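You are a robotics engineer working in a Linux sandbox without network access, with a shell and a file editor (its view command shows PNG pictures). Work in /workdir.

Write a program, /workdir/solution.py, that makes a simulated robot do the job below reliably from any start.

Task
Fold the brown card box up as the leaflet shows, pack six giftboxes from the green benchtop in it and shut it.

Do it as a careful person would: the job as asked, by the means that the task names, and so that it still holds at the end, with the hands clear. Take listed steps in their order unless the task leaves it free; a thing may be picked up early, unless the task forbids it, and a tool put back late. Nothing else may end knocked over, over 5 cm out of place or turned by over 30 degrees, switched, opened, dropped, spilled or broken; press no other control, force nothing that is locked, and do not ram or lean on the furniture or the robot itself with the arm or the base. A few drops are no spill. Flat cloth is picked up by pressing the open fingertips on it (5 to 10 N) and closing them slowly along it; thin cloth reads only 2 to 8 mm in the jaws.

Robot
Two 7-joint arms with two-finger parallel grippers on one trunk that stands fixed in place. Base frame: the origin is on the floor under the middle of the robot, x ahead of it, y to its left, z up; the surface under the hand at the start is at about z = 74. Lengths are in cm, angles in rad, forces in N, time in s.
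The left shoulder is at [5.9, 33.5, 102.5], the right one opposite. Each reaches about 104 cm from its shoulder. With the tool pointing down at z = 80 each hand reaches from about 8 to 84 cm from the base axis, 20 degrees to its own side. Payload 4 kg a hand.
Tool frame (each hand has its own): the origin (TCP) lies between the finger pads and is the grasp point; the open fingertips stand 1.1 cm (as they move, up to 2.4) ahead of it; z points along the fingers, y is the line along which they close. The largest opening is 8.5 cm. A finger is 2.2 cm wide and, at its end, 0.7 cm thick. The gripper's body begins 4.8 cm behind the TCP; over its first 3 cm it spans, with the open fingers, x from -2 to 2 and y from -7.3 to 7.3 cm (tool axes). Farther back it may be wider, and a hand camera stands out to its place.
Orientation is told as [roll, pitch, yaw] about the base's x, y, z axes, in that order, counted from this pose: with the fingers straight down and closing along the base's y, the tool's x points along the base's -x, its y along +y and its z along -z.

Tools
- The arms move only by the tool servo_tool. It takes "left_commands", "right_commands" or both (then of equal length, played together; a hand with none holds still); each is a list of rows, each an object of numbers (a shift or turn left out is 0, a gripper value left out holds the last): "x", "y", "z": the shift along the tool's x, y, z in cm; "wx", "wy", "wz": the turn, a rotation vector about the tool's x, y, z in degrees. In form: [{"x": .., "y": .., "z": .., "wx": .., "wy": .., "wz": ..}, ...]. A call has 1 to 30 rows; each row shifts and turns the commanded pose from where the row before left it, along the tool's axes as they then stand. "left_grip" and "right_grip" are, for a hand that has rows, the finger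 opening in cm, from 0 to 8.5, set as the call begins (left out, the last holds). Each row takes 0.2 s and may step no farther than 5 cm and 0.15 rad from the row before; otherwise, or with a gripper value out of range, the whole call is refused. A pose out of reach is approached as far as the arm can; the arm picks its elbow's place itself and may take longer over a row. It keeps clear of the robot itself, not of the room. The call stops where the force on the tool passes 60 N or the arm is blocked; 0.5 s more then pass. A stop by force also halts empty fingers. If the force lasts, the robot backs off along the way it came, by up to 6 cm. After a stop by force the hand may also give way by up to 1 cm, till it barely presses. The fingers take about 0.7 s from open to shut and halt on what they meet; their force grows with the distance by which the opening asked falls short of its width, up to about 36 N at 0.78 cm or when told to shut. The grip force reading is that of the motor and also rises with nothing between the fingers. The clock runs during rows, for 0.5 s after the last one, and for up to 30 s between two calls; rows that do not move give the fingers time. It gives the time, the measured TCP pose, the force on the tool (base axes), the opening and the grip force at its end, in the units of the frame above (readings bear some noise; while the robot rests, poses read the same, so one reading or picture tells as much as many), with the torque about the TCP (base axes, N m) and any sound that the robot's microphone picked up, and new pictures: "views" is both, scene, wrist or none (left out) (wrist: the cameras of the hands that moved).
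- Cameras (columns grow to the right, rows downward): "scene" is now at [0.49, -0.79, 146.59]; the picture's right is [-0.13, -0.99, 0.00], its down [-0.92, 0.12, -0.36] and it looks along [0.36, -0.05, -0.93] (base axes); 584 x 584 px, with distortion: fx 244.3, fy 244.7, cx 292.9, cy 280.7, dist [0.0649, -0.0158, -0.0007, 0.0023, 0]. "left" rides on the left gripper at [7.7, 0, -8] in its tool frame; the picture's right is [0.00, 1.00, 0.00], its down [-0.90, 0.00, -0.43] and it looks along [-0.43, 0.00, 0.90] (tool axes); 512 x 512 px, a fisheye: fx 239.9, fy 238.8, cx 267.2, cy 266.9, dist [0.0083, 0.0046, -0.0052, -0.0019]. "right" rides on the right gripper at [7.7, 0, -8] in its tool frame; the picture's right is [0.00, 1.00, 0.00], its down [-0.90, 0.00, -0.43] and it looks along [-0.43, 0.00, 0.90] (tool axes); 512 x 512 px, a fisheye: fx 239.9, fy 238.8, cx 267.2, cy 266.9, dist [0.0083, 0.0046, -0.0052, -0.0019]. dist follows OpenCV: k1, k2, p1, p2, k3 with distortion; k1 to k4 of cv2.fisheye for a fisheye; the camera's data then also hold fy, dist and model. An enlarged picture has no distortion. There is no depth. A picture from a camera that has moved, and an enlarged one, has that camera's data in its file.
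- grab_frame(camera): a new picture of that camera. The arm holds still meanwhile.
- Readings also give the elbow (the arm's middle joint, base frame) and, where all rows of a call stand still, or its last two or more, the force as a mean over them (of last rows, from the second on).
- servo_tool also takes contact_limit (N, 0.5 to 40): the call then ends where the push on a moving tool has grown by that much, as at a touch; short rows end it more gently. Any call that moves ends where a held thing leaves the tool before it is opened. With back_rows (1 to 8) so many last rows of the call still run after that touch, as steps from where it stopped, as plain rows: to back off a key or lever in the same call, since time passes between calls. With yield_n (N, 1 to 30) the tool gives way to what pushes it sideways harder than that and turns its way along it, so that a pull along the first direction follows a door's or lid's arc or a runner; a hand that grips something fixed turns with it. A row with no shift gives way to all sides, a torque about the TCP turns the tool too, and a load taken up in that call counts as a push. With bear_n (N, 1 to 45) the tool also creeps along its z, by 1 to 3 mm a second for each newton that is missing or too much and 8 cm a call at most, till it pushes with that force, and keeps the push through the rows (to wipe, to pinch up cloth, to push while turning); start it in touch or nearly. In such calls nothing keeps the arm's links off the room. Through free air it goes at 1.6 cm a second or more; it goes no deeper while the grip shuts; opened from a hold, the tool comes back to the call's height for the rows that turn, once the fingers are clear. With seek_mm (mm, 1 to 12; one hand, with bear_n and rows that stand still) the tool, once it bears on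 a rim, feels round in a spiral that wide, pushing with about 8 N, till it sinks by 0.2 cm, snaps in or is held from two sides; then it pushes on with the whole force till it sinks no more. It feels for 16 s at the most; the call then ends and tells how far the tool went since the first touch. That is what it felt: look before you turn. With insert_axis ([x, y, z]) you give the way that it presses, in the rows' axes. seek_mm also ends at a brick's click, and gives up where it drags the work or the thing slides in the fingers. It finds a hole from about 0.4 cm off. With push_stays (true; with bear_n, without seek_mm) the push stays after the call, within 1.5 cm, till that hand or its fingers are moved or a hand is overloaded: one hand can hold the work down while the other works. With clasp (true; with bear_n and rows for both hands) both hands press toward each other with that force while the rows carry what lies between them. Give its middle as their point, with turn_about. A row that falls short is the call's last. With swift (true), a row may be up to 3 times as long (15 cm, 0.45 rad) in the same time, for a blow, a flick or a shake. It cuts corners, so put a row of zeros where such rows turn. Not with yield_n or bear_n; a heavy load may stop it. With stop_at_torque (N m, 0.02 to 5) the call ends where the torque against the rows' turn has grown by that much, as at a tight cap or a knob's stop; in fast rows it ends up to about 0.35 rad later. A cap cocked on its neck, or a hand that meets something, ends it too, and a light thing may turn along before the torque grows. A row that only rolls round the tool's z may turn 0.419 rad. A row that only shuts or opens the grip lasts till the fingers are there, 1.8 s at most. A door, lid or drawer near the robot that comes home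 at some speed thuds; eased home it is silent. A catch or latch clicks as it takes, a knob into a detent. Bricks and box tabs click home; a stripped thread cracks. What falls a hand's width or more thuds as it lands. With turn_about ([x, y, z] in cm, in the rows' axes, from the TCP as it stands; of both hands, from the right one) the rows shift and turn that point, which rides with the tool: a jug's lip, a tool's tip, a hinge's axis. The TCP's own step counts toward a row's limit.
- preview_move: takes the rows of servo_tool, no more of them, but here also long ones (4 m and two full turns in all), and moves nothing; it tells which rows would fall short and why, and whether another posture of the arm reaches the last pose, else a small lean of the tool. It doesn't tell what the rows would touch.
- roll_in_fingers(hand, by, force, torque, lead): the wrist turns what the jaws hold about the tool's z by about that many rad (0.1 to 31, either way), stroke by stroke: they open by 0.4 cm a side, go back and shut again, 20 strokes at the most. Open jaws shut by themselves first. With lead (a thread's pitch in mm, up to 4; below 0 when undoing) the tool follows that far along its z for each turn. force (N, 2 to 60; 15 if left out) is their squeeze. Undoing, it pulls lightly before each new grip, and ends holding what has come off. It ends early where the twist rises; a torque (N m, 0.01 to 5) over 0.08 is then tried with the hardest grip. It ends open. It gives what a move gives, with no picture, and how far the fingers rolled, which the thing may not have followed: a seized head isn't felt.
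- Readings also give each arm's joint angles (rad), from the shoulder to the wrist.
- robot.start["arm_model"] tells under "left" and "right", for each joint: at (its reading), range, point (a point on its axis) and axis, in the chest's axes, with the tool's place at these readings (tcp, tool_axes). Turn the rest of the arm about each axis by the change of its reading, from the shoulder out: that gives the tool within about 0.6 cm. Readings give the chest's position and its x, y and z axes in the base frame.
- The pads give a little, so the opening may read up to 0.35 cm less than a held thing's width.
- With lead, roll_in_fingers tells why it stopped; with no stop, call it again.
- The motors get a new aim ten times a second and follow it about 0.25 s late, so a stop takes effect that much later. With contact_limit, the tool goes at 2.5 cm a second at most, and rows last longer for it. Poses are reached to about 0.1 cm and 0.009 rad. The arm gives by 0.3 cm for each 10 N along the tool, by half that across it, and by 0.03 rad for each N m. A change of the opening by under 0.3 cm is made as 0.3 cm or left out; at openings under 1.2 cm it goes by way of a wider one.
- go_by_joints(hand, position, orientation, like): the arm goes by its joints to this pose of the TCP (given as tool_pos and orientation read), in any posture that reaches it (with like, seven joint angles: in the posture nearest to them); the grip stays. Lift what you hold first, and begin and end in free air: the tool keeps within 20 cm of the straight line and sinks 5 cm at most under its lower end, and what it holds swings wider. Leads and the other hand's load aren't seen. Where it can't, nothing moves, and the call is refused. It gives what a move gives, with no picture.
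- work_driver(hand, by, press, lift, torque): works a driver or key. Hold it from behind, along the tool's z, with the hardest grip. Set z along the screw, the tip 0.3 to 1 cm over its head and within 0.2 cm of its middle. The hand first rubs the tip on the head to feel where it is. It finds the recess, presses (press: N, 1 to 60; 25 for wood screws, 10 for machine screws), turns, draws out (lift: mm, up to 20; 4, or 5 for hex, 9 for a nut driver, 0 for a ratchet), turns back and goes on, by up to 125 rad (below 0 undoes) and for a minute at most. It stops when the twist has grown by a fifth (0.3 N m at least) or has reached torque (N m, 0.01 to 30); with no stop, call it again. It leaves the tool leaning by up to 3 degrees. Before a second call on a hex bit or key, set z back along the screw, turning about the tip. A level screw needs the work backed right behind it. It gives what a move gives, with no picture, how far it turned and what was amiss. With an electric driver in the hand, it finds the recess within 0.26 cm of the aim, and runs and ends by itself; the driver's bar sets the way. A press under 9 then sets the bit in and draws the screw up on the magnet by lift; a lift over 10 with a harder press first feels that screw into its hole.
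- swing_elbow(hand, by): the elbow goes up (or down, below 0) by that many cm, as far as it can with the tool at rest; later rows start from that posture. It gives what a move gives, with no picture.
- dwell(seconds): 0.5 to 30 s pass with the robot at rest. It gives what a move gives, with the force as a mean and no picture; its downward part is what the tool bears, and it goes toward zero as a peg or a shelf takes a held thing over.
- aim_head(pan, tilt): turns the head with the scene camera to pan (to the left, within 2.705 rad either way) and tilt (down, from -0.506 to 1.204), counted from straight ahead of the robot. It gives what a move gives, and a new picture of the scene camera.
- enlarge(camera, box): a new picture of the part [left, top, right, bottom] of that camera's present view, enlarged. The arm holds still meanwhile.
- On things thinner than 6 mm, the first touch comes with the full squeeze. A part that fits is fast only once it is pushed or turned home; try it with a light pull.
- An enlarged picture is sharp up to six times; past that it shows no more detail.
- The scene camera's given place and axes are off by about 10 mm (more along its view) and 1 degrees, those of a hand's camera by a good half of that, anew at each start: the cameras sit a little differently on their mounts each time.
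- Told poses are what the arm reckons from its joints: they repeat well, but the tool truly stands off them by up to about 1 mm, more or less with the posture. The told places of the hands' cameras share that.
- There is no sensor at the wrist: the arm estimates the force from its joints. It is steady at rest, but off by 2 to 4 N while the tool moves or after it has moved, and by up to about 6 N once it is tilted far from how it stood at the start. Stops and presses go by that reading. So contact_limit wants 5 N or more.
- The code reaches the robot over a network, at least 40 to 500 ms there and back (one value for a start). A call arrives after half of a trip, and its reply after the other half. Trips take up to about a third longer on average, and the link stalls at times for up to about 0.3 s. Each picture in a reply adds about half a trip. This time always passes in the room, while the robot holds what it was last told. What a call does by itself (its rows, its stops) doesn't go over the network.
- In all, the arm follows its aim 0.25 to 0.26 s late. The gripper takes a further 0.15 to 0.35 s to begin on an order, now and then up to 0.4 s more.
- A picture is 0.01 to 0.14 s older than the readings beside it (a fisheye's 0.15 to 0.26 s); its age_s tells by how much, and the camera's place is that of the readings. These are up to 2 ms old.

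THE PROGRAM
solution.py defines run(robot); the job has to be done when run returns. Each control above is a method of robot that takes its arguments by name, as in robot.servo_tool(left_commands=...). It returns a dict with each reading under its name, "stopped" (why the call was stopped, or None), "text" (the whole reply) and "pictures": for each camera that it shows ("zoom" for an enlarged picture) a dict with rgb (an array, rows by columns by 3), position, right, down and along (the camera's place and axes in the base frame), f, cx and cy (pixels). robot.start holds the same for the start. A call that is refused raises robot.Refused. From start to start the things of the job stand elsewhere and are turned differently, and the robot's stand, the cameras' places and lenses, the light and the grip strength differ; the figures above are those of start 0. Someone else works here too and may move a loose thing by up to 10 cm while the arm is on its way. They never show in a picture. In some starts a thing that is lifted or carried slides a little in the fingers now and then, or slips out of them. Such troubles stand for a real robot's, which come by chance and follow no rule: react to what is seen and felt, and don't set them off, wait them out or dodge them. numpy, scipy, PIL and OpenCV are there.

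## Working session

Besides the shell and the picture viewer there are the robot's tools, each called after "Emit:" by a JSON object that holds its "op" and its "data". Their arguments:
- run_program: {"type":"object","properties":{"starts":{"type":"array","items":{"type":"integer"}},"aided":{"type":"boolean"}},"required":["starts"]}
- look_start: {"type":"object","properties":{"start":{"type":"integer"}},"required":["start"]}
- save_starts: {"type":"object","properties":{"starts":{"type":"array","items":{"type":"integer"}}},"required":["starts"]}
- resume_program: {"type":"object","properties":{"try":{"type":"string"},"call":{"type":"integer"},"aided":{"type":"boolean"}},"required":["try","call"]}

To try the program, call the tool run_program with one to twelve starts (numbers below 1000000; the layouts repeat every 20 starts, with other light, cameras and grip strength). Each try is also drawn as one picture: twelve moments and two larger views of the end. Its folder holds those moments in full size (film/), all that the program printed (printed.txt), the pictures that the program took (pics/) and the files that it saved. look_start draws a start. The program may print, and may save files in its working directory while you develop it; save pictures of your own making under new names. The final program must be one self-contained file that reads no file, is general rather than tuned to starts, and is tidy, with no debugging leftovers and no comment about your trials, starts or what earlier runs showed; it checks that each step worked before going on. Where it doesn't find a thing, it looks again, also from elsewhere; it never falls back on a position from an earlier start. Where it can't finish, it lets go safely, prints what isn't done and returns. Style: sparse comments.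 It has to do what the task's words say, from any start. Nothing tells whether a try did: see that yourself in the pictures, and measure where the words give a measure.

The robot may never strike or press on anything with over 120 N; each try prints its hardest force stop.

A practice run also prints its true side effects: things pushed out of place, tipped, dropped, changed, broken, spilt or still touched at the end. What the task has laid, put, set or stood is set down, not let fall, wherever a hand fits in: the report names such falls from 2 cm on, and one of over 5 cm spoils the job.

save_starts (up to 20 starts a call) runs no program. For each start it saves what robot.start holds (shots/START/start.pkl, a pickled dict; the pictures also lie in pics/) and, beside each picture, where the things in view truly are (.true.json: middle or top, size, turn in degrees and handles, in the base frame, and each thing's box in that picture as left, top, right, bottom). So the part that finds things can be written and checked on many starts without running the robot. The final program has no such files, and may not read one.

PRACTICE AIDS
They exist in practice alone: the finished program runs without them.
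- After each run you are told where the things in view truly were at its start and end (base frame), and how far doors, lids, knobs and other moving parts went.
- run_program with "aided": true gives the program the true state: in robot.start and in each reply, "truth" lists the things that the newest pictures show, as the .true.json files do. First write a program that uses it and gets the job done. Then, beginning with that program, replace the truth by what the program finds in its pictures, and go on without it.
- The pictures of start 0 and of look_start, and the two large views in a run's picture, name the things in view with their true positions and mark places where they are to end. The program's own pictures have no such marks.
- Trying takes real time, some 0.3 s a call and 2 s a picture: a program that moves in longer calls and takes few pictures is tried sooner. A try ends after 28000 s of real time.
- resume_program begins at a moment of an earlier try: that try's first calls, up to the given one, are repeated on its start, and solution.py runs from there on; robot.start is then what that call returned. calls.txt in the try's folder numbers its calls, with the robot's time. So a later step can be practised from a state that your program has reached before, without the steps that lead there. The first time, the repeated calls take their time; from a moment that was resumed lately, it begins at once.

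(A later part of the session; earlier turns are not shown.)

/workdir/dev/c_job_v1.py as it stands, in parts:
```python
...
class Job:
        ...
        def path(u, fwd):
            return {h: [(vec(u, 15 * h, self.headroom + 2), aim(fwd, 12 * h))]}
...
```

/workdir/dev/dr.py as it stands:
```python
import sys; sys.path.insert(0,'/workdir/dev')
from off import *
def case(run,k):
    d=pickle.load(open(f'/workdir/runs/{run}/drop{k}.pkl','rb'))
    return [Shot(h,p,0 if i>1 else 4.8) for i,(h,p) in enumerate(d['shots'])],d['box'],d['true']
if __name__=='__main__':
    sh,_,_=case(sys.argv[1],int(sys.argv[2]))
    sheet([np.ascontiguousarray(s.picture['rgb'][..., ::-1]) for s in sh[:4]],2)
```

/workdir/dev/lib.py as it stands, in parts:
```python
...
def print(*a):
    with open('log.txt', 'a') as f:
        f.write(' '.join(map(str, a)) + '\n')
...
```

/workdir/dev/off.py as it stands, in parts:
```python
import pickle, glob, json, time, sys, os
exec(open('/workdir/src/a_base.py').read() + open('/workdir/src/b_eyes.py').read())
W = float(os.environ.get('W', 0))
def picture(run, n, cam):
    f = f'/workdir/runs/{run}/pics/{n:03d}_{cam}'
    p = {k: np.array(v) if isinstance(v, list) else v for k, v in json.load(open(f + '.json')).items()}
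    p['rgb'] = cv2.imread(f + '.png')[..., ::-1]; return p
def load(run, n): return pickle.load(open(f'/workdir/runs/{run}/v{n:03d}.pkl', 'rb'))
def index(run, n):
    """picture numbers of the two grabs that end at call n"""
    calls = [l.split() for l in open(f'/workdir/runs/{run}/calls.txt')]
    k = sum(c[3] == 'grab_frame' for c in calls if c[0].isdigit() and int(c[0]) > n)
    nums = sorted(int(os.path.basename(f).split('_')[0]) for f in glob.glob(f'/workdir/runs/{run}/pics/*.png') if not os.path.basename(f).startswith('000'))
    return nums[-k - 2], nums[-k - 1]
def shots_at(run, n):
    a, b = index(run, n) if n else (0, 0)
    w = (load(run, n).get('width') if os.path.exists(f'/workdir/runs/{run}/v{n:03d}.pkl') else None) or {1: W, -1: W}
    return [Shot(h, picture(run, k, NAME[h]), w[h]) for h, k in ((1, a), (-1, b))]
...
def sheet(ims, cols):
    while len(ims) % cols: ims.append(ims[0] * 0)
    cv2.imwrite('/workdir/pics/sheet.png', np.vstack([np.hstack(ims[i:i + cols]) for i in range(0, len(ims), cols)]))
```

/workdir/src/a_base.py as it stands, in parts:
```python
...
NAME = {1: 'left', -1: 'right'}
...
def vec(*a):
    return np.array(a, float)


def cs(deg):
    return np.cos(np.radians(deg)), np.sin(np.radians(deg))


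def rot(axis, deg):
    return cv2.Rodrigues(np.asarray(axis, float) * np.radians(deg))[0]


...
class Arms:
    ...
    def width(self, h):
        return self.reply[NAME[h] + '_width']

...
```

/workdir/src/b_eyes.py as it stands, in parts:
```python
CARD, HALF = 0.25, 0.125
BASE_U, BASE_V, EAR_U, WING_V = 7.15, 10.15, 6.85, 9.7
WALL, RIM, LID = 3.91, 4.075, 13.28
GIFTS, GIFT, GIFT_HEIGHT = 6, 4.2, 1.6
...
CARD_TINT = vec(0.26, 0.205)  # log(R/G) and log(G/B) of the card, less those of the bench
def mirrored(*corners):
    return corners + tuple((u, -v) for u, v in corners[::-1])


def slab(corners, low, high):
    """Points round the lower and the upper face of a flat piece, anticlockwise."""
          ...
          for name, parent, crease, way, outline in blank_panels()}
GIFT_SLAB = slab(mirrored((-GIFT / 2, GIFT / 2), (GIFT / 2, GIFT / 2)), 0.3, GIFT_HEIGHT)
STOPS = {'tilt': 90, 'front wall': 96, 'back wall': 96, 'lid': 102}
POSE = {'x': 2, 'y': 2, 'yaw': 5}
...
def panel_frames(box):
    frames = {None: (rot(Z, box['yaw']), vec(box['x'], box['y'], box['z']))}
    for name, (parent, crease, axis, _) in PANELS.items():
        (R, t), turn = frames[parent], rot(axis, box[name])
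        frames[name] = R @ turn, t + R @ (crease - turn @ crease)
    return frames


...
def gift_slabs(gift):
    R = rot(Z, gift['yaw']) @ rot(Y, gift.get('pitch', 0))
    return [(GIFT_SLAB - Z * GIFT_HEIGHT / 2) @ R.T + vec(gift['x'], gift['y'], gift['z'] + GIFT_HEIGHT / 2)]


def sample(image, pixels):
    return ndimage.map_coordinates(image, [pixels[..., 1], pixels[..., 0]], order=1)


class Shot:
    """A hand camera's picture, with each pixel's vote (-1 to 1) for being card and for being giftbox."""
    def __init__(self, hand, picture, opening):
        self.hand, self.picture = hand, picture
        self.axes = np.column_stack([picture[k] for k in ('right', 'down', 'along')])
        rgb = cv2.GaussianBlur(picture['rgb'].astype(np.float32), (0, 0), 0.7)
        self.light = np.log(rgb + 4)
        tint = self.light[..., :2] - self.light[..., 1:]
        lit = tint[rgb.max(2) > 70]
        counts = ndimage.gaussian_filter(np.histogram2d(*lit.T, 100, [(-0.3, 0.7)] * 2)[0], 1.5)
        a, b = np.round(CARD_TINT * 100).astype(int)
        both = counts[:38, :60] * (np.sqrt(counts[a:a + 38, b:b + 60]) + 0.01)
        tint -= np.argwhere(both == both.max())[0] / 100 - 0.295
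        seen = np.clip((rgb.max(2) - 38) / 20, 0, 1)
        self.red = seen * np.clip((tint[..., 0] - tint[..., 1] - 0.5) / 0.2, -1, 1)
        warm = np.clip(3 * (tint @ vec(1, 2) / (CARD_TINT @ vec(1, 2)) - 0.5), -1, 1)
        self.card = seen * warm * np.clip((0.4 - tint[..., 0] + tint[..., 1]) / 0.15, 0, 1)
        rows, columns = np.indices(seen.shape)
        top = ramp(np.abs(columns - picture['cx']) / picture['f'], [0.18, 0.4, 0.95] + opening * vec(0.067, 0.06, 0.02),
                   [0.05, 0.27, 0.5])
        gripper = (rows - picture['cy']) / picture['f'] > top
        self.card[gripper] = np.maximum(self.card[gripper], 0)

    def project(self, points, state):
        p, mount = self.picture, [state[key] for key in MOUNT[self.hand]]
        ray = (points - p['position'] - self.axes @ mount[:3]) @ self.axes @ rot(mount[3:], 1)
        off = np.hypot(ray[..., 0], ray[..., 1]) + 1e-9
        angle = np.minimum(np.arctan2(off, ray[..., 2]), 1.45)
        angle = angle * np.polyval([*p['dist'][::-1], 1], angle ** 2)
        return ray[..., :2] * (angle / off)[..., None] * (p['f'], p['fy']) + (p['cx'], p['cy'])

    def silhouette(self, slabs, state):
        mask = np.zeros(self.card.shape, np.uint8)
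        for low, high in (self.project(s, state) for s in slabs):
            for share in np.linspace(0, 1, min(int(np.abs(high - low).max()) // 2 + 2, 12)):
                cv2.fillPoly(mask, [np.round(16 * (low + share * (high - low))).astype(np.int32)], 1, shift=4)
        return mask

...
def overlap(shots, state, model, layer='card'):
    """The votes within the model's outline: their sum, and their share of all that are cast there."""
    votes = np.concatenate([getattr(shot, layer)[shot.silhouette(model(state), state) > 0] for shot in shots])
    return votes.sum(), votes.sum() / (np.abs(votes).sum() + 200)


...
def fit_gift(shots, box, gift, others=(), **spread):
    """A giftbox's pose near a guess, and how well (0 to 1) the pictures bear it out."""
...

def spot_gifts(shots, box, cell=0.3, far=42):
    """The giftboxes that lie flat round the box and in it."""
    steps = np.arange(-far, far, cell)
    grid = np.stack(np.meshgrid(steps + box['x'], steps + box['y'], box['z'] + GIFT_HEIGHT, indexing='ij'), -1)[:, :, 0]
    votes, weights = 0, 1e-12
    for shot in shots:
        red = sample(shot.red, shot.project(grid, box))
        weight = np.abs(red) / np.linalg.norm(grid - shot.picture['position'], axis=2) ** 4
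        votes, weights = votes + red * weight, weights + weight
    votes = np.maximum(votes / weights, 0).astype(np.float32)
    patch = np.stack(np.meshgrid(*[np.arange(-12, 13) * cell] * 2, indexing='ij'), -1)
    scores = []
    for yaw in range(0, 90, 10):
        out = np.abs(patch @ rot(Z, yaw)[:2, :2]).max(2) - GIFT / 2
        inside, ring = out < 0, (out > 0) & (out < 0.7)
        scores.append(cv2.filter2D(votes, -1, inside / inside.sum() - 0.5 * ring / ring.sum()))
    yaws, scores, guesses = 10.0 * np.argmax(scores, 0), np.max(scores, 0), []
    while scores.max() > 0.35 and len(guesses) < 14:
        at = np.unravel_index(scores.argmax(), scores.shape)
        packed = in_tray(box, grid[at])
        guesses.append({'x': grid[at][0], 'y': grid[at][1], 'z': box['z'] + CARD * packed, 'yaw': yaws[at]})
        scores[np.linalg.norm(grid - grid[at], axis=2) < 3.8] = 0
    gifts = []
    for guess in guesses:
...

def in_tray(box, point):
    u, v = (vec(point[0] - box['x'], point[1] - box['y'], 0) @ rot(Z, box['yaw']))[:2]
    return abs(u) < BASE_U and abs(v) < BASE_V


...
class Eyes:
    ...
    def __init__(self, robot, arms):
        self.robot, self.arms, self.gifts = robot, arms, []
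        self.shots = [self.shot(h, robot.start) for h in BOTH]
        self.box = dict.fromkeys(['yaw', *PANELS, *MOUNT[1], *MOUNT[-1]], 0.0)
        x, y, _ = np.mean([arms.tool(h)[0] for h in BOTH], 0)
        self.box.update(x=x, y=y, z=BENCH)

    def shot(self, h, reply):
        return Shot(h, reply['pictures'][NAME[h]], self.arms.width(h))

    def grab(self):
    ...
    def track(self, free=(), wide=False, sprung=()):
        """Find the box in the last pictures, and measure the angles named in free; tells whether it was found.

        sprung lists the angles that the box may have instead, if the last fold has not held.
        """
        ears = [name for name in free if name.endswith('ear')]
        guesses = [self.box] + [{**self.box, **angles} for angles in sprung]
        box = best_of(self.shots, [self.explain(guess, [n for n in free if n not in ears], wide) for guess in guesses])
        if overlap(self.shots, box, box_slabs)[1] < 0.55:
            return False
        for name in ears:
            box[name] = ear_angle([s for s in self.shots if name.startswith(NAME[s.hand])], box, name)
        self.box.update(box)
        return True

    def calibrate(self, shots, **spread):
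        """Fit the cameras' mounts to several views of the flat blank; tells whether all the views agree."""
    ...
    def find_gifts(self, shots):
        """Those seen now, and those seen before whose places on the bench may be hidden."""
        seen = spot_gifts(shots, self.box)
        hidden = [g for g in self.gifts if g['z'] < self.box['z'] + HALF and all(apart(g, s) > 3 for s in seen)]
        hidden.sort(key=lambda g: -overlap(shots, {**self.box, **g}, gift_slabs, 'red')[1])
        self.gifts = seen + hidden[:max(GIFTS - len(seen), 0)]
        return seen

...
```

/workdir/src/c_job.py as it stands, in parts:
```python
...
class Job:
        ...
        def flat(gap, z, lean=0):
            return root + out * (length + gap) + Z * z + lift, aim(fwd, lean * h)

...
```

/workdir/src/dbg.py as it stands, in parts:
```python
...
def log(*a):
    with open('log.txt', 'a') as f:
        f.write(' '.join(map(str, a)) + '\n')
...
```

View /workdir/pics/sheet.png

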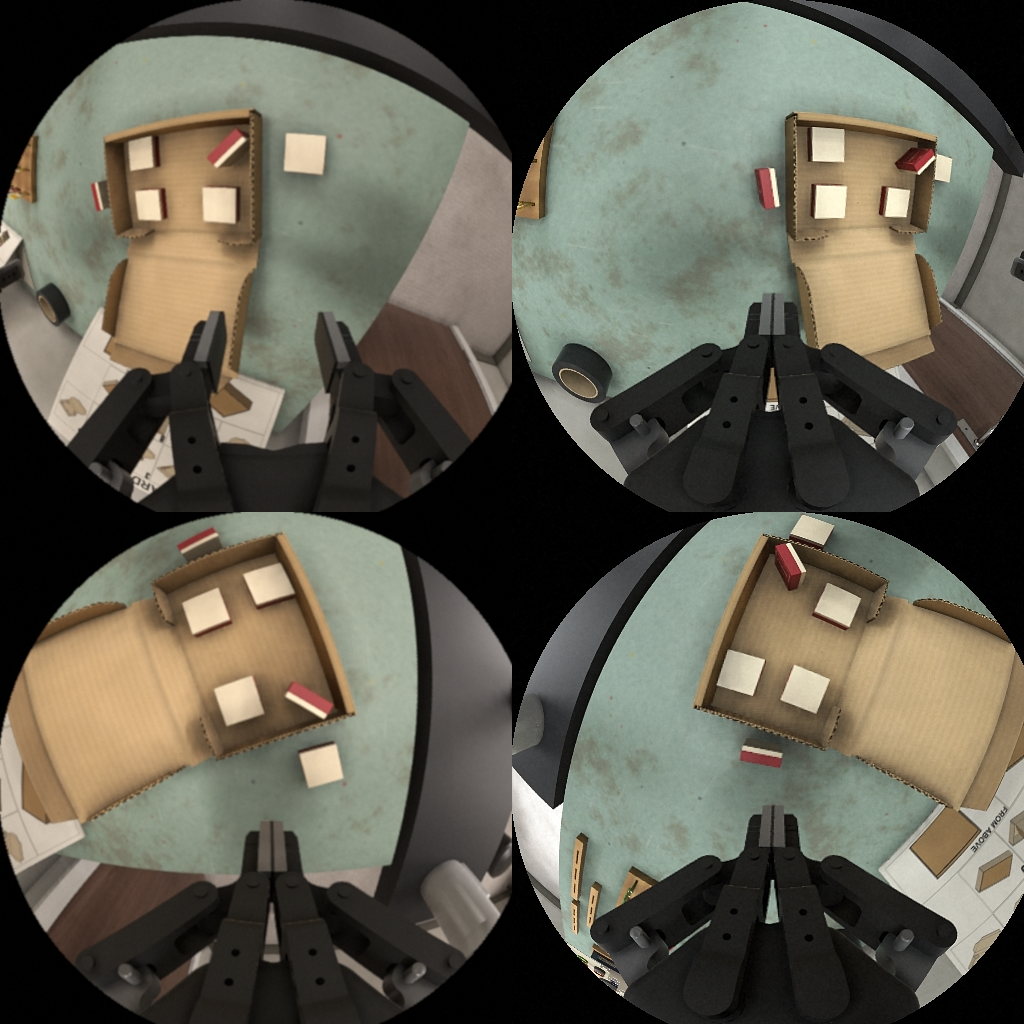

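```bash
cd /workdir; cat > dev/t10.py <<'E'
import sys; sys.path.insert(0,'/workdir/dev')
from dr import *
def feats(p):
    rgb = cv2.GaussianBlur(p['rgb'].astype(np.float32), (0, 0), 0.7); light=np.log(rgb+4)
    tint = light[..., :2] - light[..., 1:]; lit = tint[rgb.max(2) > 70]
    counts = ndimage.gaussian_filter(np.histogram2d(*lit.T, 100, [(-0.3, 0.7)] * 2)[0], 1.5)
    a, b = np.round(CARD_TINT * 100).astype(int)
    both = counts[:38, :60] * (np.sqrt(counts[a:a + 38, b:b + 60]) + 0.01)
    tint -= np.argwhere(both == both.max())[0] / 100 - 0.295
    bench=np.median(light[...,1][(np.abs(tint).max(2)<0.03)&(rgb.max(2)>70)])
    return tint, light[...,1]-bench, bench
sh,box,_=case('055_start1',5)
pts={0:dict(cream=[(305,153),(220,205),(150,205),(143,153),(237,152)],card=[(185,170),(190,290),(190,130),(250,160)],bench=[(200,60),(330,260),(385,190)],floor=[(480,220)],leaf=[(210,420)]),
     1:dict(cream=[(315,145),(318,202),(385,202),(432,168),(262,187)],card=[(350,170),(360,280)],bench=[(150,160),(120,235)],floor=[(470,200)],leaf=[(400,385)]),
     2:dict(cream=[(205,98),(268,72),(237,187),(320,252)],card=[(255,130),(90,180)],bench=[(300,310)],floor=[(350,400)],leaf=[(30,345)]),
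     3:dict(cream=[(230,160),(292,175),(325,93),(300,18)],card=[(275,125),(430,200)],bench=[(150,180)],floor=[(25,300)],leaf=[(480,330)])}
for i,d in pts.items():
    t,l,b=feats(sh[i].picture); print(i,round(float(np.exp(b))))
    for n,ps in d.items(): print('  ',n,' '.join(f'({t[y-1:y+2,x-1:x+2,0].mean():.2f} {t[y-1:y+2,x-1:x+2,1].mean():.2f} L{l[y-1:y+2,x-1:x+2].mean():.2f})' for x,y in ps))
for f,ps in (('300_left',[(218,195),(180,160),(180,290)]),('301_right',[(390,202),(340,170),(350,290)])):
    t,l,b=feats({'rgb':cv2.imread(f'/workdir/runs/054_start13/pics/{f}.png')[...,::-1]})
    print(round(float(np.exp(b))),' '.join(f'({t[y-1:y+2,x-1:x+2,0].mean():.2f} {t[y-1:y+2,x-1:x+2,1].mean():.2f} L{l[y-1:y+2,x-1:x+2].mean():.2f})' for x,y in ps))
E
python3 dev/t10.py
```

```text
0 149
   cream (0.16 0.03 L0.37) (0.16 0.05 L0.41) (0.16 0.05 L0.44) (0.17 0.05 L0.32) (0.29 0.23 L-0.91)
   card (0.27 0.21 L0.03) (0.26 0.19 L0.18) (0.33 0.27 L-0.59) (0.26 0.18 L-0.41)
   bench (0.01 -0.02 L0.11) (-0.00 0.01 L-0.31) (-0.01 0.00 L-0.11)
   floor (0.16 -0.05 L-0.06)
   leaf (0.13 -0.01 L-0.95)
1 168
   cream (0.15 0.05 L0.30) (0.14 0.05 L0.40) (0.15 0.05 L0.39) (0.16 0.05 L0.32) (0.15 0.04 L0.37)
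   card (0.26 0.21 L-0.01) (0.25 0.19 L0.12)
   bench (-0.00 -0.01 L0.02) (-0.01 0.01 L-0.04)
   floor (0.13 -0.04 L-0.16)
   leaf (0.12 -0.06 L-0.05)
2 158
   cream (0.17 0.05 L0.31) (0.17 0.05 L0.30) (0.17 0.05 L0.35) (0.16 0.05 L0.32)
   card (0.28 0.22 L-0.01) (0.27 0.20 L0.12)
   bench (-0.01 0.00 L-0.17)
   floor (0.12 -0.04 L-1.37)
   leaf (0.13 -0.04 L0.16)
3 161
   cream (0.15 0.05 L0.27) (0.16 0.05 L0.29) (0.16 0.06 L0.27) (0.16 0.05 L0.24)
   card (0.27 0.22 L-0.07) (0.26 0.21 L0.08)
   bench (-0.01 -0.00 L0.07)
   floor (0.12 -0.07 L0.44)
   leaf (0.12 -0.03 L0.16)
146 (0.12 0.02 L0.44) (0.27 0.22 L-0.04) (0.26 0.19 L0.17)
157 (0.13 0.03 L0.41) (0.27 0.23 L-0.04) (0.26 0.19 L0.13)
```

```bash
cd /workdir; cp src/b_eyes.py dev/b_eyes_v1.py; cp src/c_job.py dev/c_job_v3.py; cat > dev/t11.py <<'E'
# gift spotting on recorded looks: errors, misses, false finds, false tilts
import sys; sys.path.insert(0,'/workdir/dev')
import off
from off import *
from multiprocessing import Pool
import re
if os.environ.get('OLD'): exec(open('/workdir/dev/b_eyes_v1.py').read()); off.Shot=Shot
def one(a):
    run,n=a; v=load(run,n)
    calls=[l.split() for l in open(f'/workdir/runs/{run}/calls.txt')]
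    try: sh=shots_at(run,n)
    except Exception as e: return None
    t0=time.process_time(); gs=spot_gifts(sh,v['box']); T=v['gifts']; errs=[];bad=[]
    for g in gs:
        if not T: break
        t=min(T,key=lambda t:np.hypot(t['centre'][0]-g['x'],t['centre'][1]-g['y'])); d=np.hypot(t['centre'][0]-g['x'],t['centre'][1]-g['y'])
        errs.append(d); uv=(vec(g['x']-v['box']['x'],g['y']-v['box']['y'],0)@rot(Z,v['box']['yaw']))[:2].round()
        if d>1 or g.get('pitch',0) or g['z']>v['box']['z']+1: bad.append(f"{d:.1f}@{uv} p{g.get('pitch',0):.0f} z{g['z']-v['box']['z']:.1f}")
    return run,n,len(gs),len(T),errs,bad,time.process_time()-t0
def index(run,n):
    calls=[l.split() for l in open(f'/workdir/runs/{run}/calls.txt')]
    g=[int(c[0]) for c in calls if c[0].isdigit() and c[3]=='grab_frame']
    nums=sorted(int(os.path.basename(f).split('_')[0]) for f in glob.glob(f'/workdir/runs/{run}/pics/*.png') if not os.path.basename(f).startswith('000'))
    k=[i for i in range(len(g)) if g[i]<=n][-1]; return nums[k-1],nums[k]
jobs=[]
for d in sorted(glob.glob('/workdir/runs/054_*')):
    run=os.path.basename(d); txt=open(d+'/log.txt').read()
    if '-- step 11' not in txt: continue
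    jobs+=[(run,int(n)) for n in re.findall(r'\[(\d+)\] look',txt.split('-- step 13')[0].split('-- step 11')[1] if not os.environ.get('ALL') else txt)]
if __name__=='__main__':
    with Pool(os.cpu_count()) as p: R=[r for r in p.map(one,jobs) if r]
    E=np.concatenate([r[4] for r in R])
    print(len(R),'looks; seen',sum(r[2] for r in R),'true',sum(r[3] for r in R),'err p50/p90/p99',np.percentile(E,[50,90,99]).round(2),'time',np.mean([r[6] for r in R]).round(2))
    for r in R:
        if r[5]: print(r[0],r[1],r[2],r[3],r[5])
E
python3 - <<'E'
p='/workdir/dev/off.py'; s=open(p).read()
old=s[s.index('def index('):s.index('def shots_at')]
new='''def index(run, n):
    """picture numbers of the two grabs that end at (logged) call n"""
    calls = [l.split() for l in open(f'/workdir/runs/{run}/calls.txt')]
    k = sum(c[3] == 'grab_frame' for c in calls if c[0].isdigit() and int(c[0]) > n)
    nums = sorted(int(os.path.basename(f).split('_')[0]) for f in glob.glob(f'/workdir/runs/{run}/pics/*.png') if not os.path.basename(f).startswith('000'))
    return nums[-k - 2], nums[-k - 1]
'''
open(p,'w').write(s.replace(old,new))
E
nproc; OLD=1 python3 dev/t11.py
```

```text
2
62 looks; seen 343 true 372 err p50/p90/p99 [0.15 0.29 0.44] time 0.14
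```

```bash
cd /workdir; python3 - <<'E'
p='/workdir/src/b_eyes.py'; s=open(p).read()
s=s.replace("""GIFT_SLAB = slab(mirrored((-GIFT / 2, GIFT / 2), (GIFT / 2, GIFT / 2)), 0.3, GIFT_HEIGHT)
""","""GIFT_SLAB = slab(mirrored((-GIFT / 2, GIFT / 2), (GIFT / 2, GIFT / 2)), 0.15, GIFT_HEIGHT)
TUMBLES = (25, 0), (55, 0), (90, 0), (0, GIFT_HEIGHT)  # a giftbox's pitch, and the height of what it lies on
""")
s=s.replace("""        self.red = seen * np.clip((tint[..., 0] - tint[..., 1] - 0.5) / 0.2, -1, 1)
""","""        bench = np.median(self.light[np.abs(tint).max(2) < 0.04, 0])
        red = (tint[..., 0] - tint[..., 1] - 0.5) / 0.2
        cream = np.min([(tint[..., 0] - 0.07) / 0.03, (0.11 - tint[..., 1]) / 0.03, (self.light[..., 0] - bench - 0.25) / 0.1], 0)
        self.gift = seen * cv2.morphologyEx(np.clip(np.maximum(red, cream), -1, 1), cv2.MORPH_CLOSE, np.ones((3, 3)))
""")
s=s.replace("'red'","'gift'").replace("shot.red","shot.gift")
a=s.index('def spot_gifts'); b=s.index('def in_tray')
s=s[:a]+'''def tumbled(shots, box, flat, others):
    """A giftbox that has slipped may lean, stand on edge or lie on another; the way that best explains the pictures."""
    shifts = np.stack(np.meshgrid(*[np.arange(-2.4, 2.5, 0.4)] * 2, [0]), -1).reshape(-1, 1, 1, 3)
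    beside, ways = [s for other in others for s in gift_slabs(other)], [flat]
    for pitch, under in TUMBLES:
        c, s = cs(pitch)
        z = flat['z'] + under + (GIFT * s + GIFT_HEIGHT * (c - 1)) / 2
        guesses = [{**flat, 'z': z, 'pitch': pitch, 'yaw': yaw} for yaw in range(0, 360, 15)]
        rims = np.array([gift_slabs(guess)[0][:, ::4].reshape(-1, 3) for guess in guesses])
        points = 0.8 * rims + 0.2 * rims.mean(1, keepdims=True) + shifts
        votes = sum(sample(shot.gift, shot.project(points, box)).mean(2) for shot in shots)
        shift, k = np.unravel_index(votes.argmax(), votes.shape)
        guess = {**guesses[k], 'x': flat['x'] + shifts[shift, 0, 0, 0], 'y': flat['y'] + shifts[shift, 0, 0, 1]}
        ways.append(fit_gift(shots, box, guess, others)[0])
    scores = vec(*[overlap(shots, {**box, **way}, lambda g: gift_slabs(g) + beside, 'gift')[0] for way in ways])
    alone = overlap(shots, box, lambda _: beside, 'gift')[0]
    DEBUG.append((scores - alone).round())
    return ways[scores.argmax()] if scores[0] - alone < 0.8 * (scores.max() - alone) else flat


DEBUG = []
def spot_gifts(shots, box, cell=0.3, far=42):
    """The giftboxes round the box and in it."""
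    steps = np.arange(-far, far, cell)
    grid = np.stack(np.meshgrid(steps + box['x'], steps + box['y'], box['z'] + GIFT_HEIGHT, indexing='ij'), -1)[:, :, 0]
    votes, weights = 0, 1e-12
    for shot in shots:
        vote = sample(shot.gift, shot.project(grid, box))
        weight = np.abs(vote) / np.linalg.norm(grid - shot.picture['position'], axis=2) ** 4
        votes, weights = votes + vote * weight, weights + weight
    votes = np.maximum(votes / weights, 0).astype(np.float32)
    patch = np.stack(np.meshgrid(*[np.arange(-12, 13) * cell] * 2, indexing='ij'), -1)
    scores = []
    for yaw in range(0, 90, 10):
        out = np.abs(patch @ rot(Z, yaw)[:2, :2]).max(2) - GIFT / 2
        inside, ring = out < 0, (out > 0) & (out < 0.7)
        scores.append(cv2.filter2D(votes, -1, inside / inside.sum() - 0.8 * ring / ring.sum()))
    yaws, scores, guesses = 10.0 * np.argmax(scores, 0), np.max(scores, 0), []
    while scores.max() > 0.3 and len(guesses) < 14:
        at = np.unravel_index(scores.argmax(), scores.shape)
        packed = in_tray(box, grid[at])
        guesses.append({'x': grid[at][0], 'y': grid[at][1], 'z': box['z'] + CARD * packed, 'yaw': yaws[at], 'pitch': 0})
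        scores[np.linalg.norm(grid - grid[at], axis=2) < 3.8] = 0
    gifts = []
    for guess in guesses:
        others = [g for g in guesses if g is not guess]
        shot = max(shots, key=lambda s: overlap([s], {**box, **guess}, gift_slabs, 'gift')[0])
        gift, filled, rim = fit_gift([shot], box, guess, others)
        way = tumbled(shots, box, gift, others)
        if way is not gift:
            gift, filled, rim = fit_gift([shot], box, way, others)
        DEBUG[-1] = np.r_[DEBUG[-1], filled, rim, (vec(gift['x'] - box['x'], gift['y'] - box['y'], 0) @ rot(Z, box['yaw']))[:2], gift['yaw'] - box['yaw']]
        if filled > 0.35 and rim > 0.3:
            gifts.append(gift)
    return gifts


'''+s[b:]
open(p,'w').write(s)
E
cat > dev/t12.py <<'E'
import sys; sys.path.insert(0,'/workdir/dev')
from dr import *
import off
np.set_printoptions(suppress=True,precision=2,linewidth=200)
ims=[]
for k in map(int,sys.argv[2].split(',')):
    sh,box,T=case(sys.argv[1],k)
    for pair in eval(sys.argv[3]):
        s=[sh[i] for i in pair]; off.DEBUG.clear(); gs=spot_gifts(s,box); print(k,pair,len(gs))
        for d in off.DEBUG: print('   ',' '.join(f'{x:.0f}' for x in d[:5]),'|',d[5:])
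        for q in s:
            im=np.ascontiguousarray(q.picture['rgb'][...,::-1])
            for g in gs:
                for r in gift_slabs(g)[0]: cv2.polylines(im,[np.round(16*q.project(r,box)).astype('i4')],True,(255,0,0),1,cv2.LINE_AA,4)
            ims.append(im[:330])
sheet(ims,2)
E
python3 dev/t12.py 055_start1 5 "[(0,1),(2,3)]"; python3 dev/t11.py
```

```text
5 (0, 1) 6
    1565 1498 1319 723 1213 | [ 0.73  1.   -3.03 15.06 -3.63]
    1282 1283 922 996 880 | [ 0.52  0.59  2.96 -5.06 -4.88]
    1236 1260 993 985 900 | [ 0.54  0.56  3.09  4.94 -4.72]
    835 1073 843 930 690 | [  0.41   0.44  -4.13  -5.13 270.4 ]
    -20 59 56 91 108 | [  0.53   0.    34.13 -30.04  43.91]
    181 106 29 171 75 | [  0.66   0.    41.64  11.21 -16.86]
    -477 -639 95 674 -323 | [ 0.64  0.69 -3.71  8.22 36.1 ]
    155 220 303 339 313 | [  0.63   0.25  48.    10.77 315.2 ]
    -349 51 55 44 30 | [  0.34   0.12  28.44 -27.89 231.47]
    118 189 171 159 210 | [  0.51   0.    35.84 -32.36  14.17]
    -814 -651 -350 139 -638 | [  0.62   0.47   1.04 -12.92  97.28]
5 (2, 3) 6
    2198 2132 1848 1426 1740 | [ 0.67  0.78  2.87 -4.95 -4.18]
    1370 1525 847 1179 1040 | [ 0.54  0.66 -3.08 15.54 -3.11]
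    2021 1902 1686 1267 1495 | [ 0.66  0.62  2.99  5.51 -4.43]
    1572 1548 1607 1296 1130 | [ 0.53  0.56 -4.3  -5.44 -1.47]
    -56 80 34 30 2 | [ 0.67  0.09 40.44 12.29 88.8 ]
    125 263 461 478 383 | [  0.7    0.25 -35.24 -35.3   64.88]
    402 318 77 155 331 | [  0.7    0.34  27.95 -23.09 -17.9 ]
    70 65 42 44 148 | [  0.66   0.    45.73  11.32 -16.86]
    50 36 421 1234 -3 | [ 0.64  0.66 -3.81  8.11 37.43]
    207 208 193 193 357 | [ 0.66  0.22 46.72 10.71 55.93]
    332 309 157 294 354 | [  0.72   0.12  30.88 -26.39 -17.78]
    308 245 210 182 354 | [  0.69   0.12  35.16 -27.76 -17.68]
    -17 195 296 277 310 | [  0.     0.   -41.84 -33.25 -17.27]
    -12 334 206 386 287 | [  0.     0.   -40.89 -33.81  30.05]
62 looks; seen 505 true 372 err p50/p90/p99 [ 0.29 33.07 48.11] time 3.63
054_start1 239 8 6 ['21.6@[ 28. -25.] p0 z0.0', '34.9@[40. -8.] p0 z0.0', '22.0@[38. 12.] p0 z0.0']
054_start1 256 8 6 ['36.5@[41. -8.] p0 z0.0', '29.1@[ 34. -30.] p55 z1.4', '28.3@[ 33. -31.] p55 z1.4']
054_start1 273 7 6 ['36.5@[41. -8.] p0 z0.0', '37.6@[ 33. -30.] p90 z1.3']
054_start1 290 6 6 ['37.8@[ 34. -30.] p90 z1.3']
054_start1 307 7 6 ['36.6@[41. -8.] p0 z0.0', '38.8@[ 34. -30.] p90 z1.3']
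054_start1 324 7 6 ['38.6@[41. -8.] p0 z0.0']
054_start1 341 8 6 ['38.4@[41. -8.] p0 z0.0', '39.3@[ 34. -30.] p25 z0.8']
054_start1 344 7 6 ['37.8@[41. -8.] p0 z0.0']
054_start13 233 9 6 ['24.1@[36. 14.] p0 z0.0', '23.0@[37. -9.] p90 z1.3', '28.2@[42. -6.] p0 z0.0']
054_start13 246 7 6 ['24.2@[36. 14.] p0 z0.0']
054_start13 259 7 6 ['24.2@[36. 14.] p0 z0.0']
054_start13 285 6 6 ['33.0@[45. 14.] p90 z1.3']
054_start13 311 5 6 ['0.1@[3. 6.] p0 z1.8']
054_start13 332 5 6 ['0.0@[3. 6.] p0 z1.8']
054_start13 358 5 6 ['0.1@[3. 6.] p0 z1.8']
054_start13 384 5 6 ['0.1@[3. 6.] p0 z1.8', '27.1@[41. -7.] p90 z1.3']
054_start13 410 8 6 ['0.1@[3. 6.] p0 z1.8', '37.2@[40. -7.] p90 z1.3', '39.2@[ 35. -28.] p90 z1.3', '43.0@[45. 14.] p90 z1.3']
054_start16 234 11 6 ['29.3@[27. 29.] p25 z0.8', '29.7@[28. 33.] p0 z0.0', '41.9@[35. 50.] p25 z0.8', '42.1@[39. 22.] p0 z0.0', '38.4@[32. 47.] p90 z1.3', '42.6@[38. 15.] p90 z1.3']
054_start16 251 9 6 ['37.4@[45. -3.] p90 z1.3', '29.1@[37. -5.] p90 z1.3', '29.7@[28. 33.] p0 z0.0']
054_start16 268 9 6 ['33.3@[41. -3.] p90 z1.3', '35.8@[28. 33.] p25 z0.8', '32.6@[26. 28.] p25 z0.8']
054_start16 285 7 6 ['33.7@[42. -3.] p90 z1.3']
054_start16 302 8 6 ['35.8@[27. 32.] p55 z1.4', '32.3@[27. 28.] p0 z1.6']
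054_start16 319 9 6 ['35.6@[27. 32.] p90 z1.3', '32.5@[26. 28.] p25 z0.8', '51.1@[33. 47.] p90 z1.3']
054_start16 330 9 6 ['40.7@[43. -3.] p90 z1.3', '34.3@[37. -5.] p90 z1.3', '51.1@[33. 47.] p90 z1.3']
054_start16 347 8 6 ['38.8@[41. -3.] p90 z1.3', '50.7@[32. 47.] p90 z1.3']
054_start16 350 10 6 ['33.4@[26. 30.] p0 z1.6', '36.8@[28. 33.] p0 z0.0', '51.7@[33. 48.] p90 z1.3', '44.1@[28. 42.] p55 z1.4']
054_start17 238 7 6 ['27.2@[44.  9.] p55 z1.4', '22.4@[ 41. -19.] p25 z0.8']
054_start17 255 9 6 ['18.4@[ 37. -14.] p0 z0.0', '23.5@[38. 31.] p90 z1.3', '27.7@[32. 42.] p90 z1.3', '18.7@[ 37. -16.] p0 z0.0', '30.1@[33. 44.] p90 z1.3']
054_start17 272 7 6 ['21.5@[37. 29.] p90 z1.3', '18.6@[ 37. -14.] p0 z0.0', '29.4@[ 48. -16.] p25 z0.8']
054_start17 289 6 6 ['18.6@[ 37. -14.] p0 z0.0', '21.3@[36. 29.] p90 z1.3']
054_start17 306 7 6 ['18.6@[ 37. -14.] p0 z0.0', '40.7@[37. 29.] p90 z1.3']
054_start17 323 9 6 ['41.2@[37. 29.] p90 z1.3', '34.7@[ 37. -14.] p0 z0.0', '45.9@[ 48. -16.] p25 z0.8']
054_start17 340 9 6 ['34.7@[ 37. -14.] p0 z0.0', '41.3@[37. 29.] p90 z1.3', '45.6@[ 47. -16.] p25 z0.8']
054_start2 230 8 6 ['14.8@[-14. -13.] p55 z1.4', '23.8@[-14.  -1.] p55 z1.4']
054_start2 241 9 6 ['0.3@[20. 21.] p25 z0.8', '21.3@[-17.  -7.] p0 z0.0', '15.1@[-16. -24.] p0 z0.0', '26.0@[-17.   0.] p0 z0.0']
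054_start2 258 7 6 ['21.3@[-17.  -7.] p0 z0.0', '15.1@[-16. -24.] p0 z0.0']
054_start2 275 7 6 ['16.6@[37. 19.] p0 z0.0', '15.1@[-16. -24.] p0 z0.0']
054_start2 292 8 6 ['14.1@[-17.  -7.] p0 z0.0', '22.3@[-16. -23.] p0 z0.0', '15.2@[-16.   0.] p0 z1.6']
054_start2 309 9 6 ['14.1@[-17.  -7.] p0 z0.0', '22.3@[-16. -23.] p0 z0.0', '14.8@[-16.   0.] p0 z1.6', '16.8@[37. 19.] p0 z0.0']
054_start2 326 9 6 ['14.0@[-16.  -7.] p0 z0.0', '22.4@[-16. -23.] p0 z0.0', '16.9@[37. 19.] p0 z0.0', '15.6@[-17.  -0.] p0 z1.6']
054_start2 343 9 6 ['14.1@[-17.  -7.] p0 z0.0', '22.3@[-16. -23.] p0 z0.0', '35.8@[37. 19.] p0 z0.0']
054_start2 346 9 6 ['42.4@[41. 26.] p55 z1.4', '13.5@[-16.  -2.] p90 z1.3', '11.8@[-14.  -8.] p55 z1.4']
054_start5 239 8 6 ['19.3@[ 28. -29.] p0 z0.0', '25.5@[-14.  10.] p25 z0.8', '19.7@[ 28. -30.] p55 z1.4']
054_start5 256 8 6 ['18.2@[-15.   9.] p0 z0.0', '22.7@[45. 20.] p90 z1.3', '19.4@[ 28. -30.] p0 z0.0']
054_start5 269 9 6 ['18.2@[-15.   9.] p0 z0.0', '24.3@[46. 20.] p90 z1.3', '22.6@[45. 20.] p90 z1.3', '25.6@[ 27. -28.] p55 z1.4']
054_start5 286 8 6 ['18.2@[-15.   9.] p0 z0.0', '24.4@[47. 20.] p90 z1.3', '22.4@[45. 20.] p90 z1.3']
054_start5 303 8 6 ['18.2@[-15.   9.] p0 z0.0', '22.7@[45. 20.] p90 z1.3', '22.1@[41.  6.] p90 z1.3']
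054_start5 320 9 6 ['12.7@[-15.   9.] p0 z0.0', '23.8@[46. 20.] p90 z1.3', '33.1@[ 27. -28.] p55 z1.4', '22.6@[45. 20.] p90 z1.3']
054_start5 333 7 6 ['12.7@[-15.   9.] p0 z0.0', '22.6@[45. 20.] p90 z1.3']
054_start5 350 7 6 ['12.7@[-15.   9.] p0 z0.0', '22.6@[45. 20.] p90 z1.3']
054_start5 367 8 6 ['12.7@[-15.   9.] p0 z0.0', '43.9@[45. 20.] p90 z1.3']
054_start5 370 11 6 ['34.5@[ 28. -30.] p0 z0.0', '45.4@[46. 20.] p90 z1.3', '49.3@[50. 20.] p90 z1.3', '11.8@[-13.  11.] p25 z0.8', '39.4@[ 41. -15.] p90 z1.3']
054_start6 241 10 6 ['29.7@[44. -7.] p0 z0.0', '23.8@[30. 28.] p0 z0.0', '18.9@[-12. -12.] p25 z0.8', '33.1@[30. 48.] p90 z1.3']
054_start6 258 9 6 ['20.5@[ -7. -26.] p0 z0.0', '16.9@[-13. -10.] p0 z0.0', '24.7@[ -3. -38.] p0 z0.0']
054_start6 269 11 6 ['20.5@[ -7. -26.] p0 z0.0', '16.9@[-13. -10.] p0 z0.0', '27.1@[ -1. -42.] p0 z0.0', '21.1@[ -6. -30.] p0 z0.0', '23.1@[ -4. -36.] p0 z0.0']
054_start6 286 10 6 ['20.4@[ -7. -26.] p0 z0.0', '16.8@[-13. -10.] p0 z0.0', '26.8@[ -1. -42.] p0 z0.0', '21.7@[ -5. -32.] p0 z0.0']
054_start6 303 11 6 ['20.5@[ -7. -26.] p0 z0.0', '16.9@[-13. -10.] p0 z0.0', '22.6@[ -4. -35.] p0 z0.0', '21.0@[ -6. -30.] p0 z0.0', '24.7@[ -3. -39.] p0 z0.0']
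054_start6 320 11 6 ['20.5@[ -7. -26.] p0 z0.0', '11.2@[-13. -10.] p0 z0.0', '27.3@[ -1. -43.] p0 z0.0', '25.7@[ -3. -36.] p0 z0.0', '25.6@[ -5. -31.] p0 z0.0']
054_start6 337 9 6 ['20.5@[ -7. -26.] p0 z0.0', '11.5@[-13. -10.] p0 z0.0', '32.7@[ -3. -39.] p0 z0.0']
054_start6 354 12 6 ['20.4@[ -7. -26.] p0 z0.0', '11.2@[-13. -10.] p0 z0.0', '36.3@[ -1. -42.] p0 z0.0', '24.6@[ -6. -30.] p0 z0.0', '29.0@[ -4. -35.] p0 z0.0', '33.1@[ -2. -39.] p0 z0.0']
054_start6 357 9 6 ['21.2@[ -7. -27.] p0 z0.0', '11.3@[-13. -11.] p0 z0.0', '48.2@[29. 47.] p55 z1.4']
```

View /workdir/pics/sheet.png

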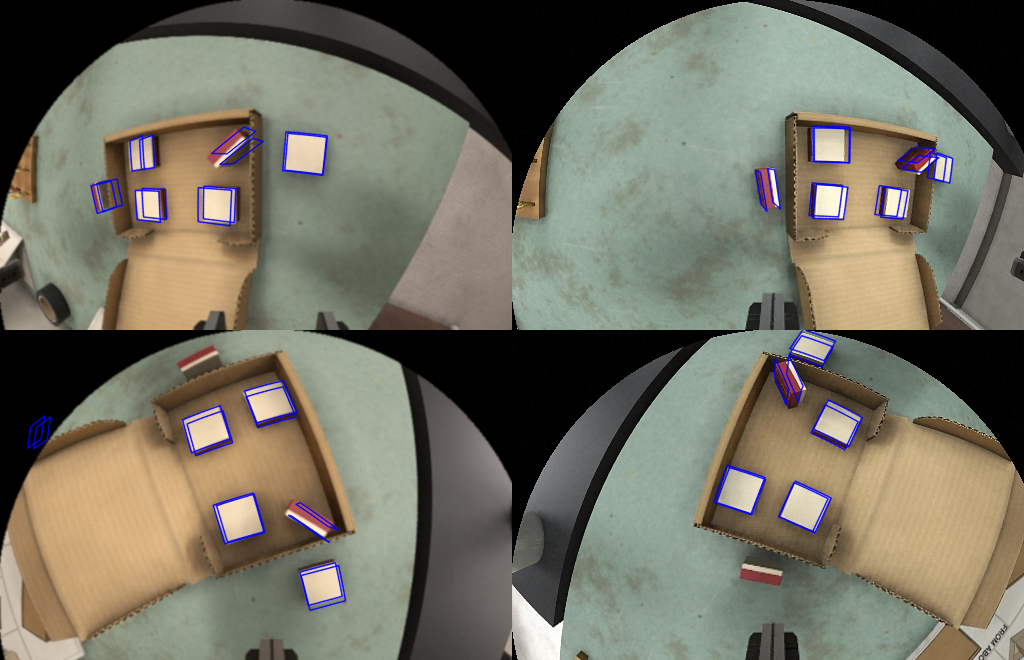

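```bash
cd /workdir; python3 - <<'E'
p='/workdir/src/b_eyes.py'; s=open(p).read()
s=s.replace("TUMBLES = (25, 0), (55, 0), (90, 0), (0, GIFT_HEIGHT)  # a giftbox's pitch, and the height of what it lies on\n",
"""TUMBLES = (40, 0), (65, 0), (90, 0), (0, GIFT_HEIGHT)  # a giftbox's pitch, and the height of what it lies on
NEAR_TRAY = slab(mirrored((-9, 23), (10, 23)), 0, RIM)
""")
s=s.replace("""        bench = np.median(self.light[np.abs(tint).max(2) < 0.04, 0])
        red = (tint[..., 0] - tint[..., 1] - 0.5) / 0.2
        cream = np.min([(tint[..., 0] - 0.07) / 0.03, (0.11 - tint[..., 1]) / 0.03, (self.light[..., 0] - bench - 0.25) / 0.1], 0)
        self.gift = seen * cv2.morphologyEx(np.clip(np.maximum(red, cream), -1, 1), cv2.MORPH_CLOSE, np.ones((3, 3)))
""","""        self.gift = seen * np.clip((tint[..., 0] - tint[..., 1] - 0.5) / 0.2, -1, 1)
        bright = self.light[..., 0] - np.median(self.light[np.abs(tint).max(2) < 0.04, 0])
        self.cream = np.min([tint[..., 0] - 0.07, 0.11 - tint[..., 1], 0.3 * (bright - 0.2)], 0) / 0.03
""")
s=s.replace('''    def project(self, points, state):''','''    def count_undersides(self, box):
        """Let patches of cream that lie wholly near the tray vote for giftbox, too."""
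        R, t = panel_frames(box)[None]
        patches = ndimage.label(ndimage.binary_opening(self.cream > 0, np.ones((2, 2))))[0]
        elsewhere = np.r_[0, patches[self.silhouette([NEAR_TRAY @ R.T + t], box) == 0]]
        both = np.where(np.isin(patches, elsewhere), self.gift, 1)
        self.gift = ndimage.grey_closing(both, 5)

    def project(self, points, state):''')
s=s.replace("(GIFT / 2, GIFT / 2)), 0.15, GIFT_HEIGHT)","(GIFT / 2, GIFT / 2)), 0.3, GIFT_HEIGHT)")
s=s.replace("def spot_gifts(shots, box, cell=0.3, far=42):","def spot_gifts(shots, box, slipped, cell=0.3, far=42):")
s=s.replace("0.8 * ring / ring.sum()","0.5 * ring / ring.sum()").replace("while scores.max() > 0.3 and","while scores.max() > 0.3 and")
s=s.replace("""        way = tumbled(shots, box, gift, others)
        if way is not gift:
            gift, filled, rim = fit_gift([shot], box, way, others)
        DEBUG[-1]""","""        DEBUG.append(np.zeros(5))
        if slipped and in_tray(box, (gift['x'], gift['y']), 7):
            DEBUG.pop()
            gift, filled, rim = fit_gift([shot], box, tumbled(shots, box, gift, others), others)
        DEBUG[-1]""")
s=s.replace("def in_tray(box, point):","def in_tray(box, point, margin=0):").replace("return abs(u) < BASE_U and abs(v) < BASE_V","return abs(u) < BASE_U + margin and abs(v) < BASE_V + margin")
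s=s.replace("""        self.robot, self.arms, self.gifts = robot, arms, []
""","""        self.robot, self.arms, self.gifts, self.slipped = robot, arms, [], False
""")
s=s.replace("""        self.box.update(box)
        return True

    def calibrate""","""        self.box.update(box)
        return True

    def calibrate""")
s=s.replace("""        return Shot(h, reply['pictures'][NAME[h]], self.arms.width(h))
""","""        shot = Shot(h, reply['pictures'][NAME[h]], self.arms.width(h))
        if self.slipped:
            shot.count_undersides(self.box)
        return shot
""")
s=s.replace("seen = spot_gifts(shots, self.box)","seen = spot_gifts(shots, self.box, self.slipped)")
open(p,'w').write(s)
s=open('/workdir/dev/t11.py').read()
s=s.replace("gs=spot_gifts(sh,v['box'])","[x.count_undersides(v['box']) for x in sh if SL]; gs=spot_gifts(sh,v['box'],SL)").replace("def one(a)","SL=int(os.environ.get('SL',1))\ndef one(a)").replace("        if r[5]: print","        if r[5] and (K:=K+1)<15: print").replace("    E=np","    K=0; E=np")
open('/workdir/dev/t11.py','w').write(s)
s=open('/workdir/dev/t12.py').read()
s=s.replace("    for pair in","    [x.count_undersides(box) for x in sh]\n    for pair in").replace("spot_gifts(s,box)","spot_gifts(s,box,True)").replace("im=np.ascontiguousarray(q.picture['rgb'][...,::-1])","im=np.ascontiguousarray(q.picture['rgb'][...,::-1]) if len(sys.argv)<5 else np.dstack([127+127*q.gift]*3).astype('u1')")
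open('/workdir/dev/t12.py','w').write(s)
E
python3 dev/t12.py 055_start1 5 "[(0,1),(2,3)]" v; python3 dev/t11.py; SL=0 python3 dev/t11.py
```

```text
5 (0, 1) 6
    1698 1473 1254 721 1292 | [ 0.74  1.   -3.03 15.06 -1.84]
    1492 961 994 868 942 | [ 0.57  0.69  3.    5.57 -2.08]
    1472 977 924 918 888 | [ 0.55  0.72  3.01 -5.04 -3.19]
    1382 908 847 1072 676 | [ 0.57  0.69 -4.07 -5.59  0.25]
    -399 -225 780 661 -163 | [  0.45   0.34  -3.41   8.67 223.34]
    -738 -464 -27 166 -573 | [  0.64   0.44   0.54 -12.76 276.83]
5 (2, 3) 5
    1603 1366 1052 1394 1252 | [ 0.58  0.72 -3.05 15.46 -1.72]
    2313 2139 1876 1394 1875 | [ 0.67  0.97  2.89 -4.96 -2.12]
    2344 2078 1341 1251 1779 | [ 0.67  0.88  2.98  5.51 -1.64]
    2043 1933 1375 1399 1605 | [ 0.62  0.69 -4.23 -5.44  0.16]
    146 127 862 1264 -228 | [ 0.71  0.59 -3.85  8.05 38.2 ]
62 looks; seen 342 true 372 err p50/p90/p99 [0.15 0.28 0.44] time 0.69
054_start13 311 5 6 ['0.1@[3. 6.] p0 z1.8']
054_start13 332 5 6 ['0.0@[3. 6.] p0 z1.8']
054_start13 358 5 6 ['0.1@[3. 6.] p0 z1.8']
054_start13 384 4 6 ['0.1@[3. 6.] p0 z1.8']
054_start13 410 5 6 ['0.0@[3. 6.] p0 z1.8']
62 looks; seen 343 true 372 err p50/p90/p99 [0.15 0.29 0.44] time 0.15
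```

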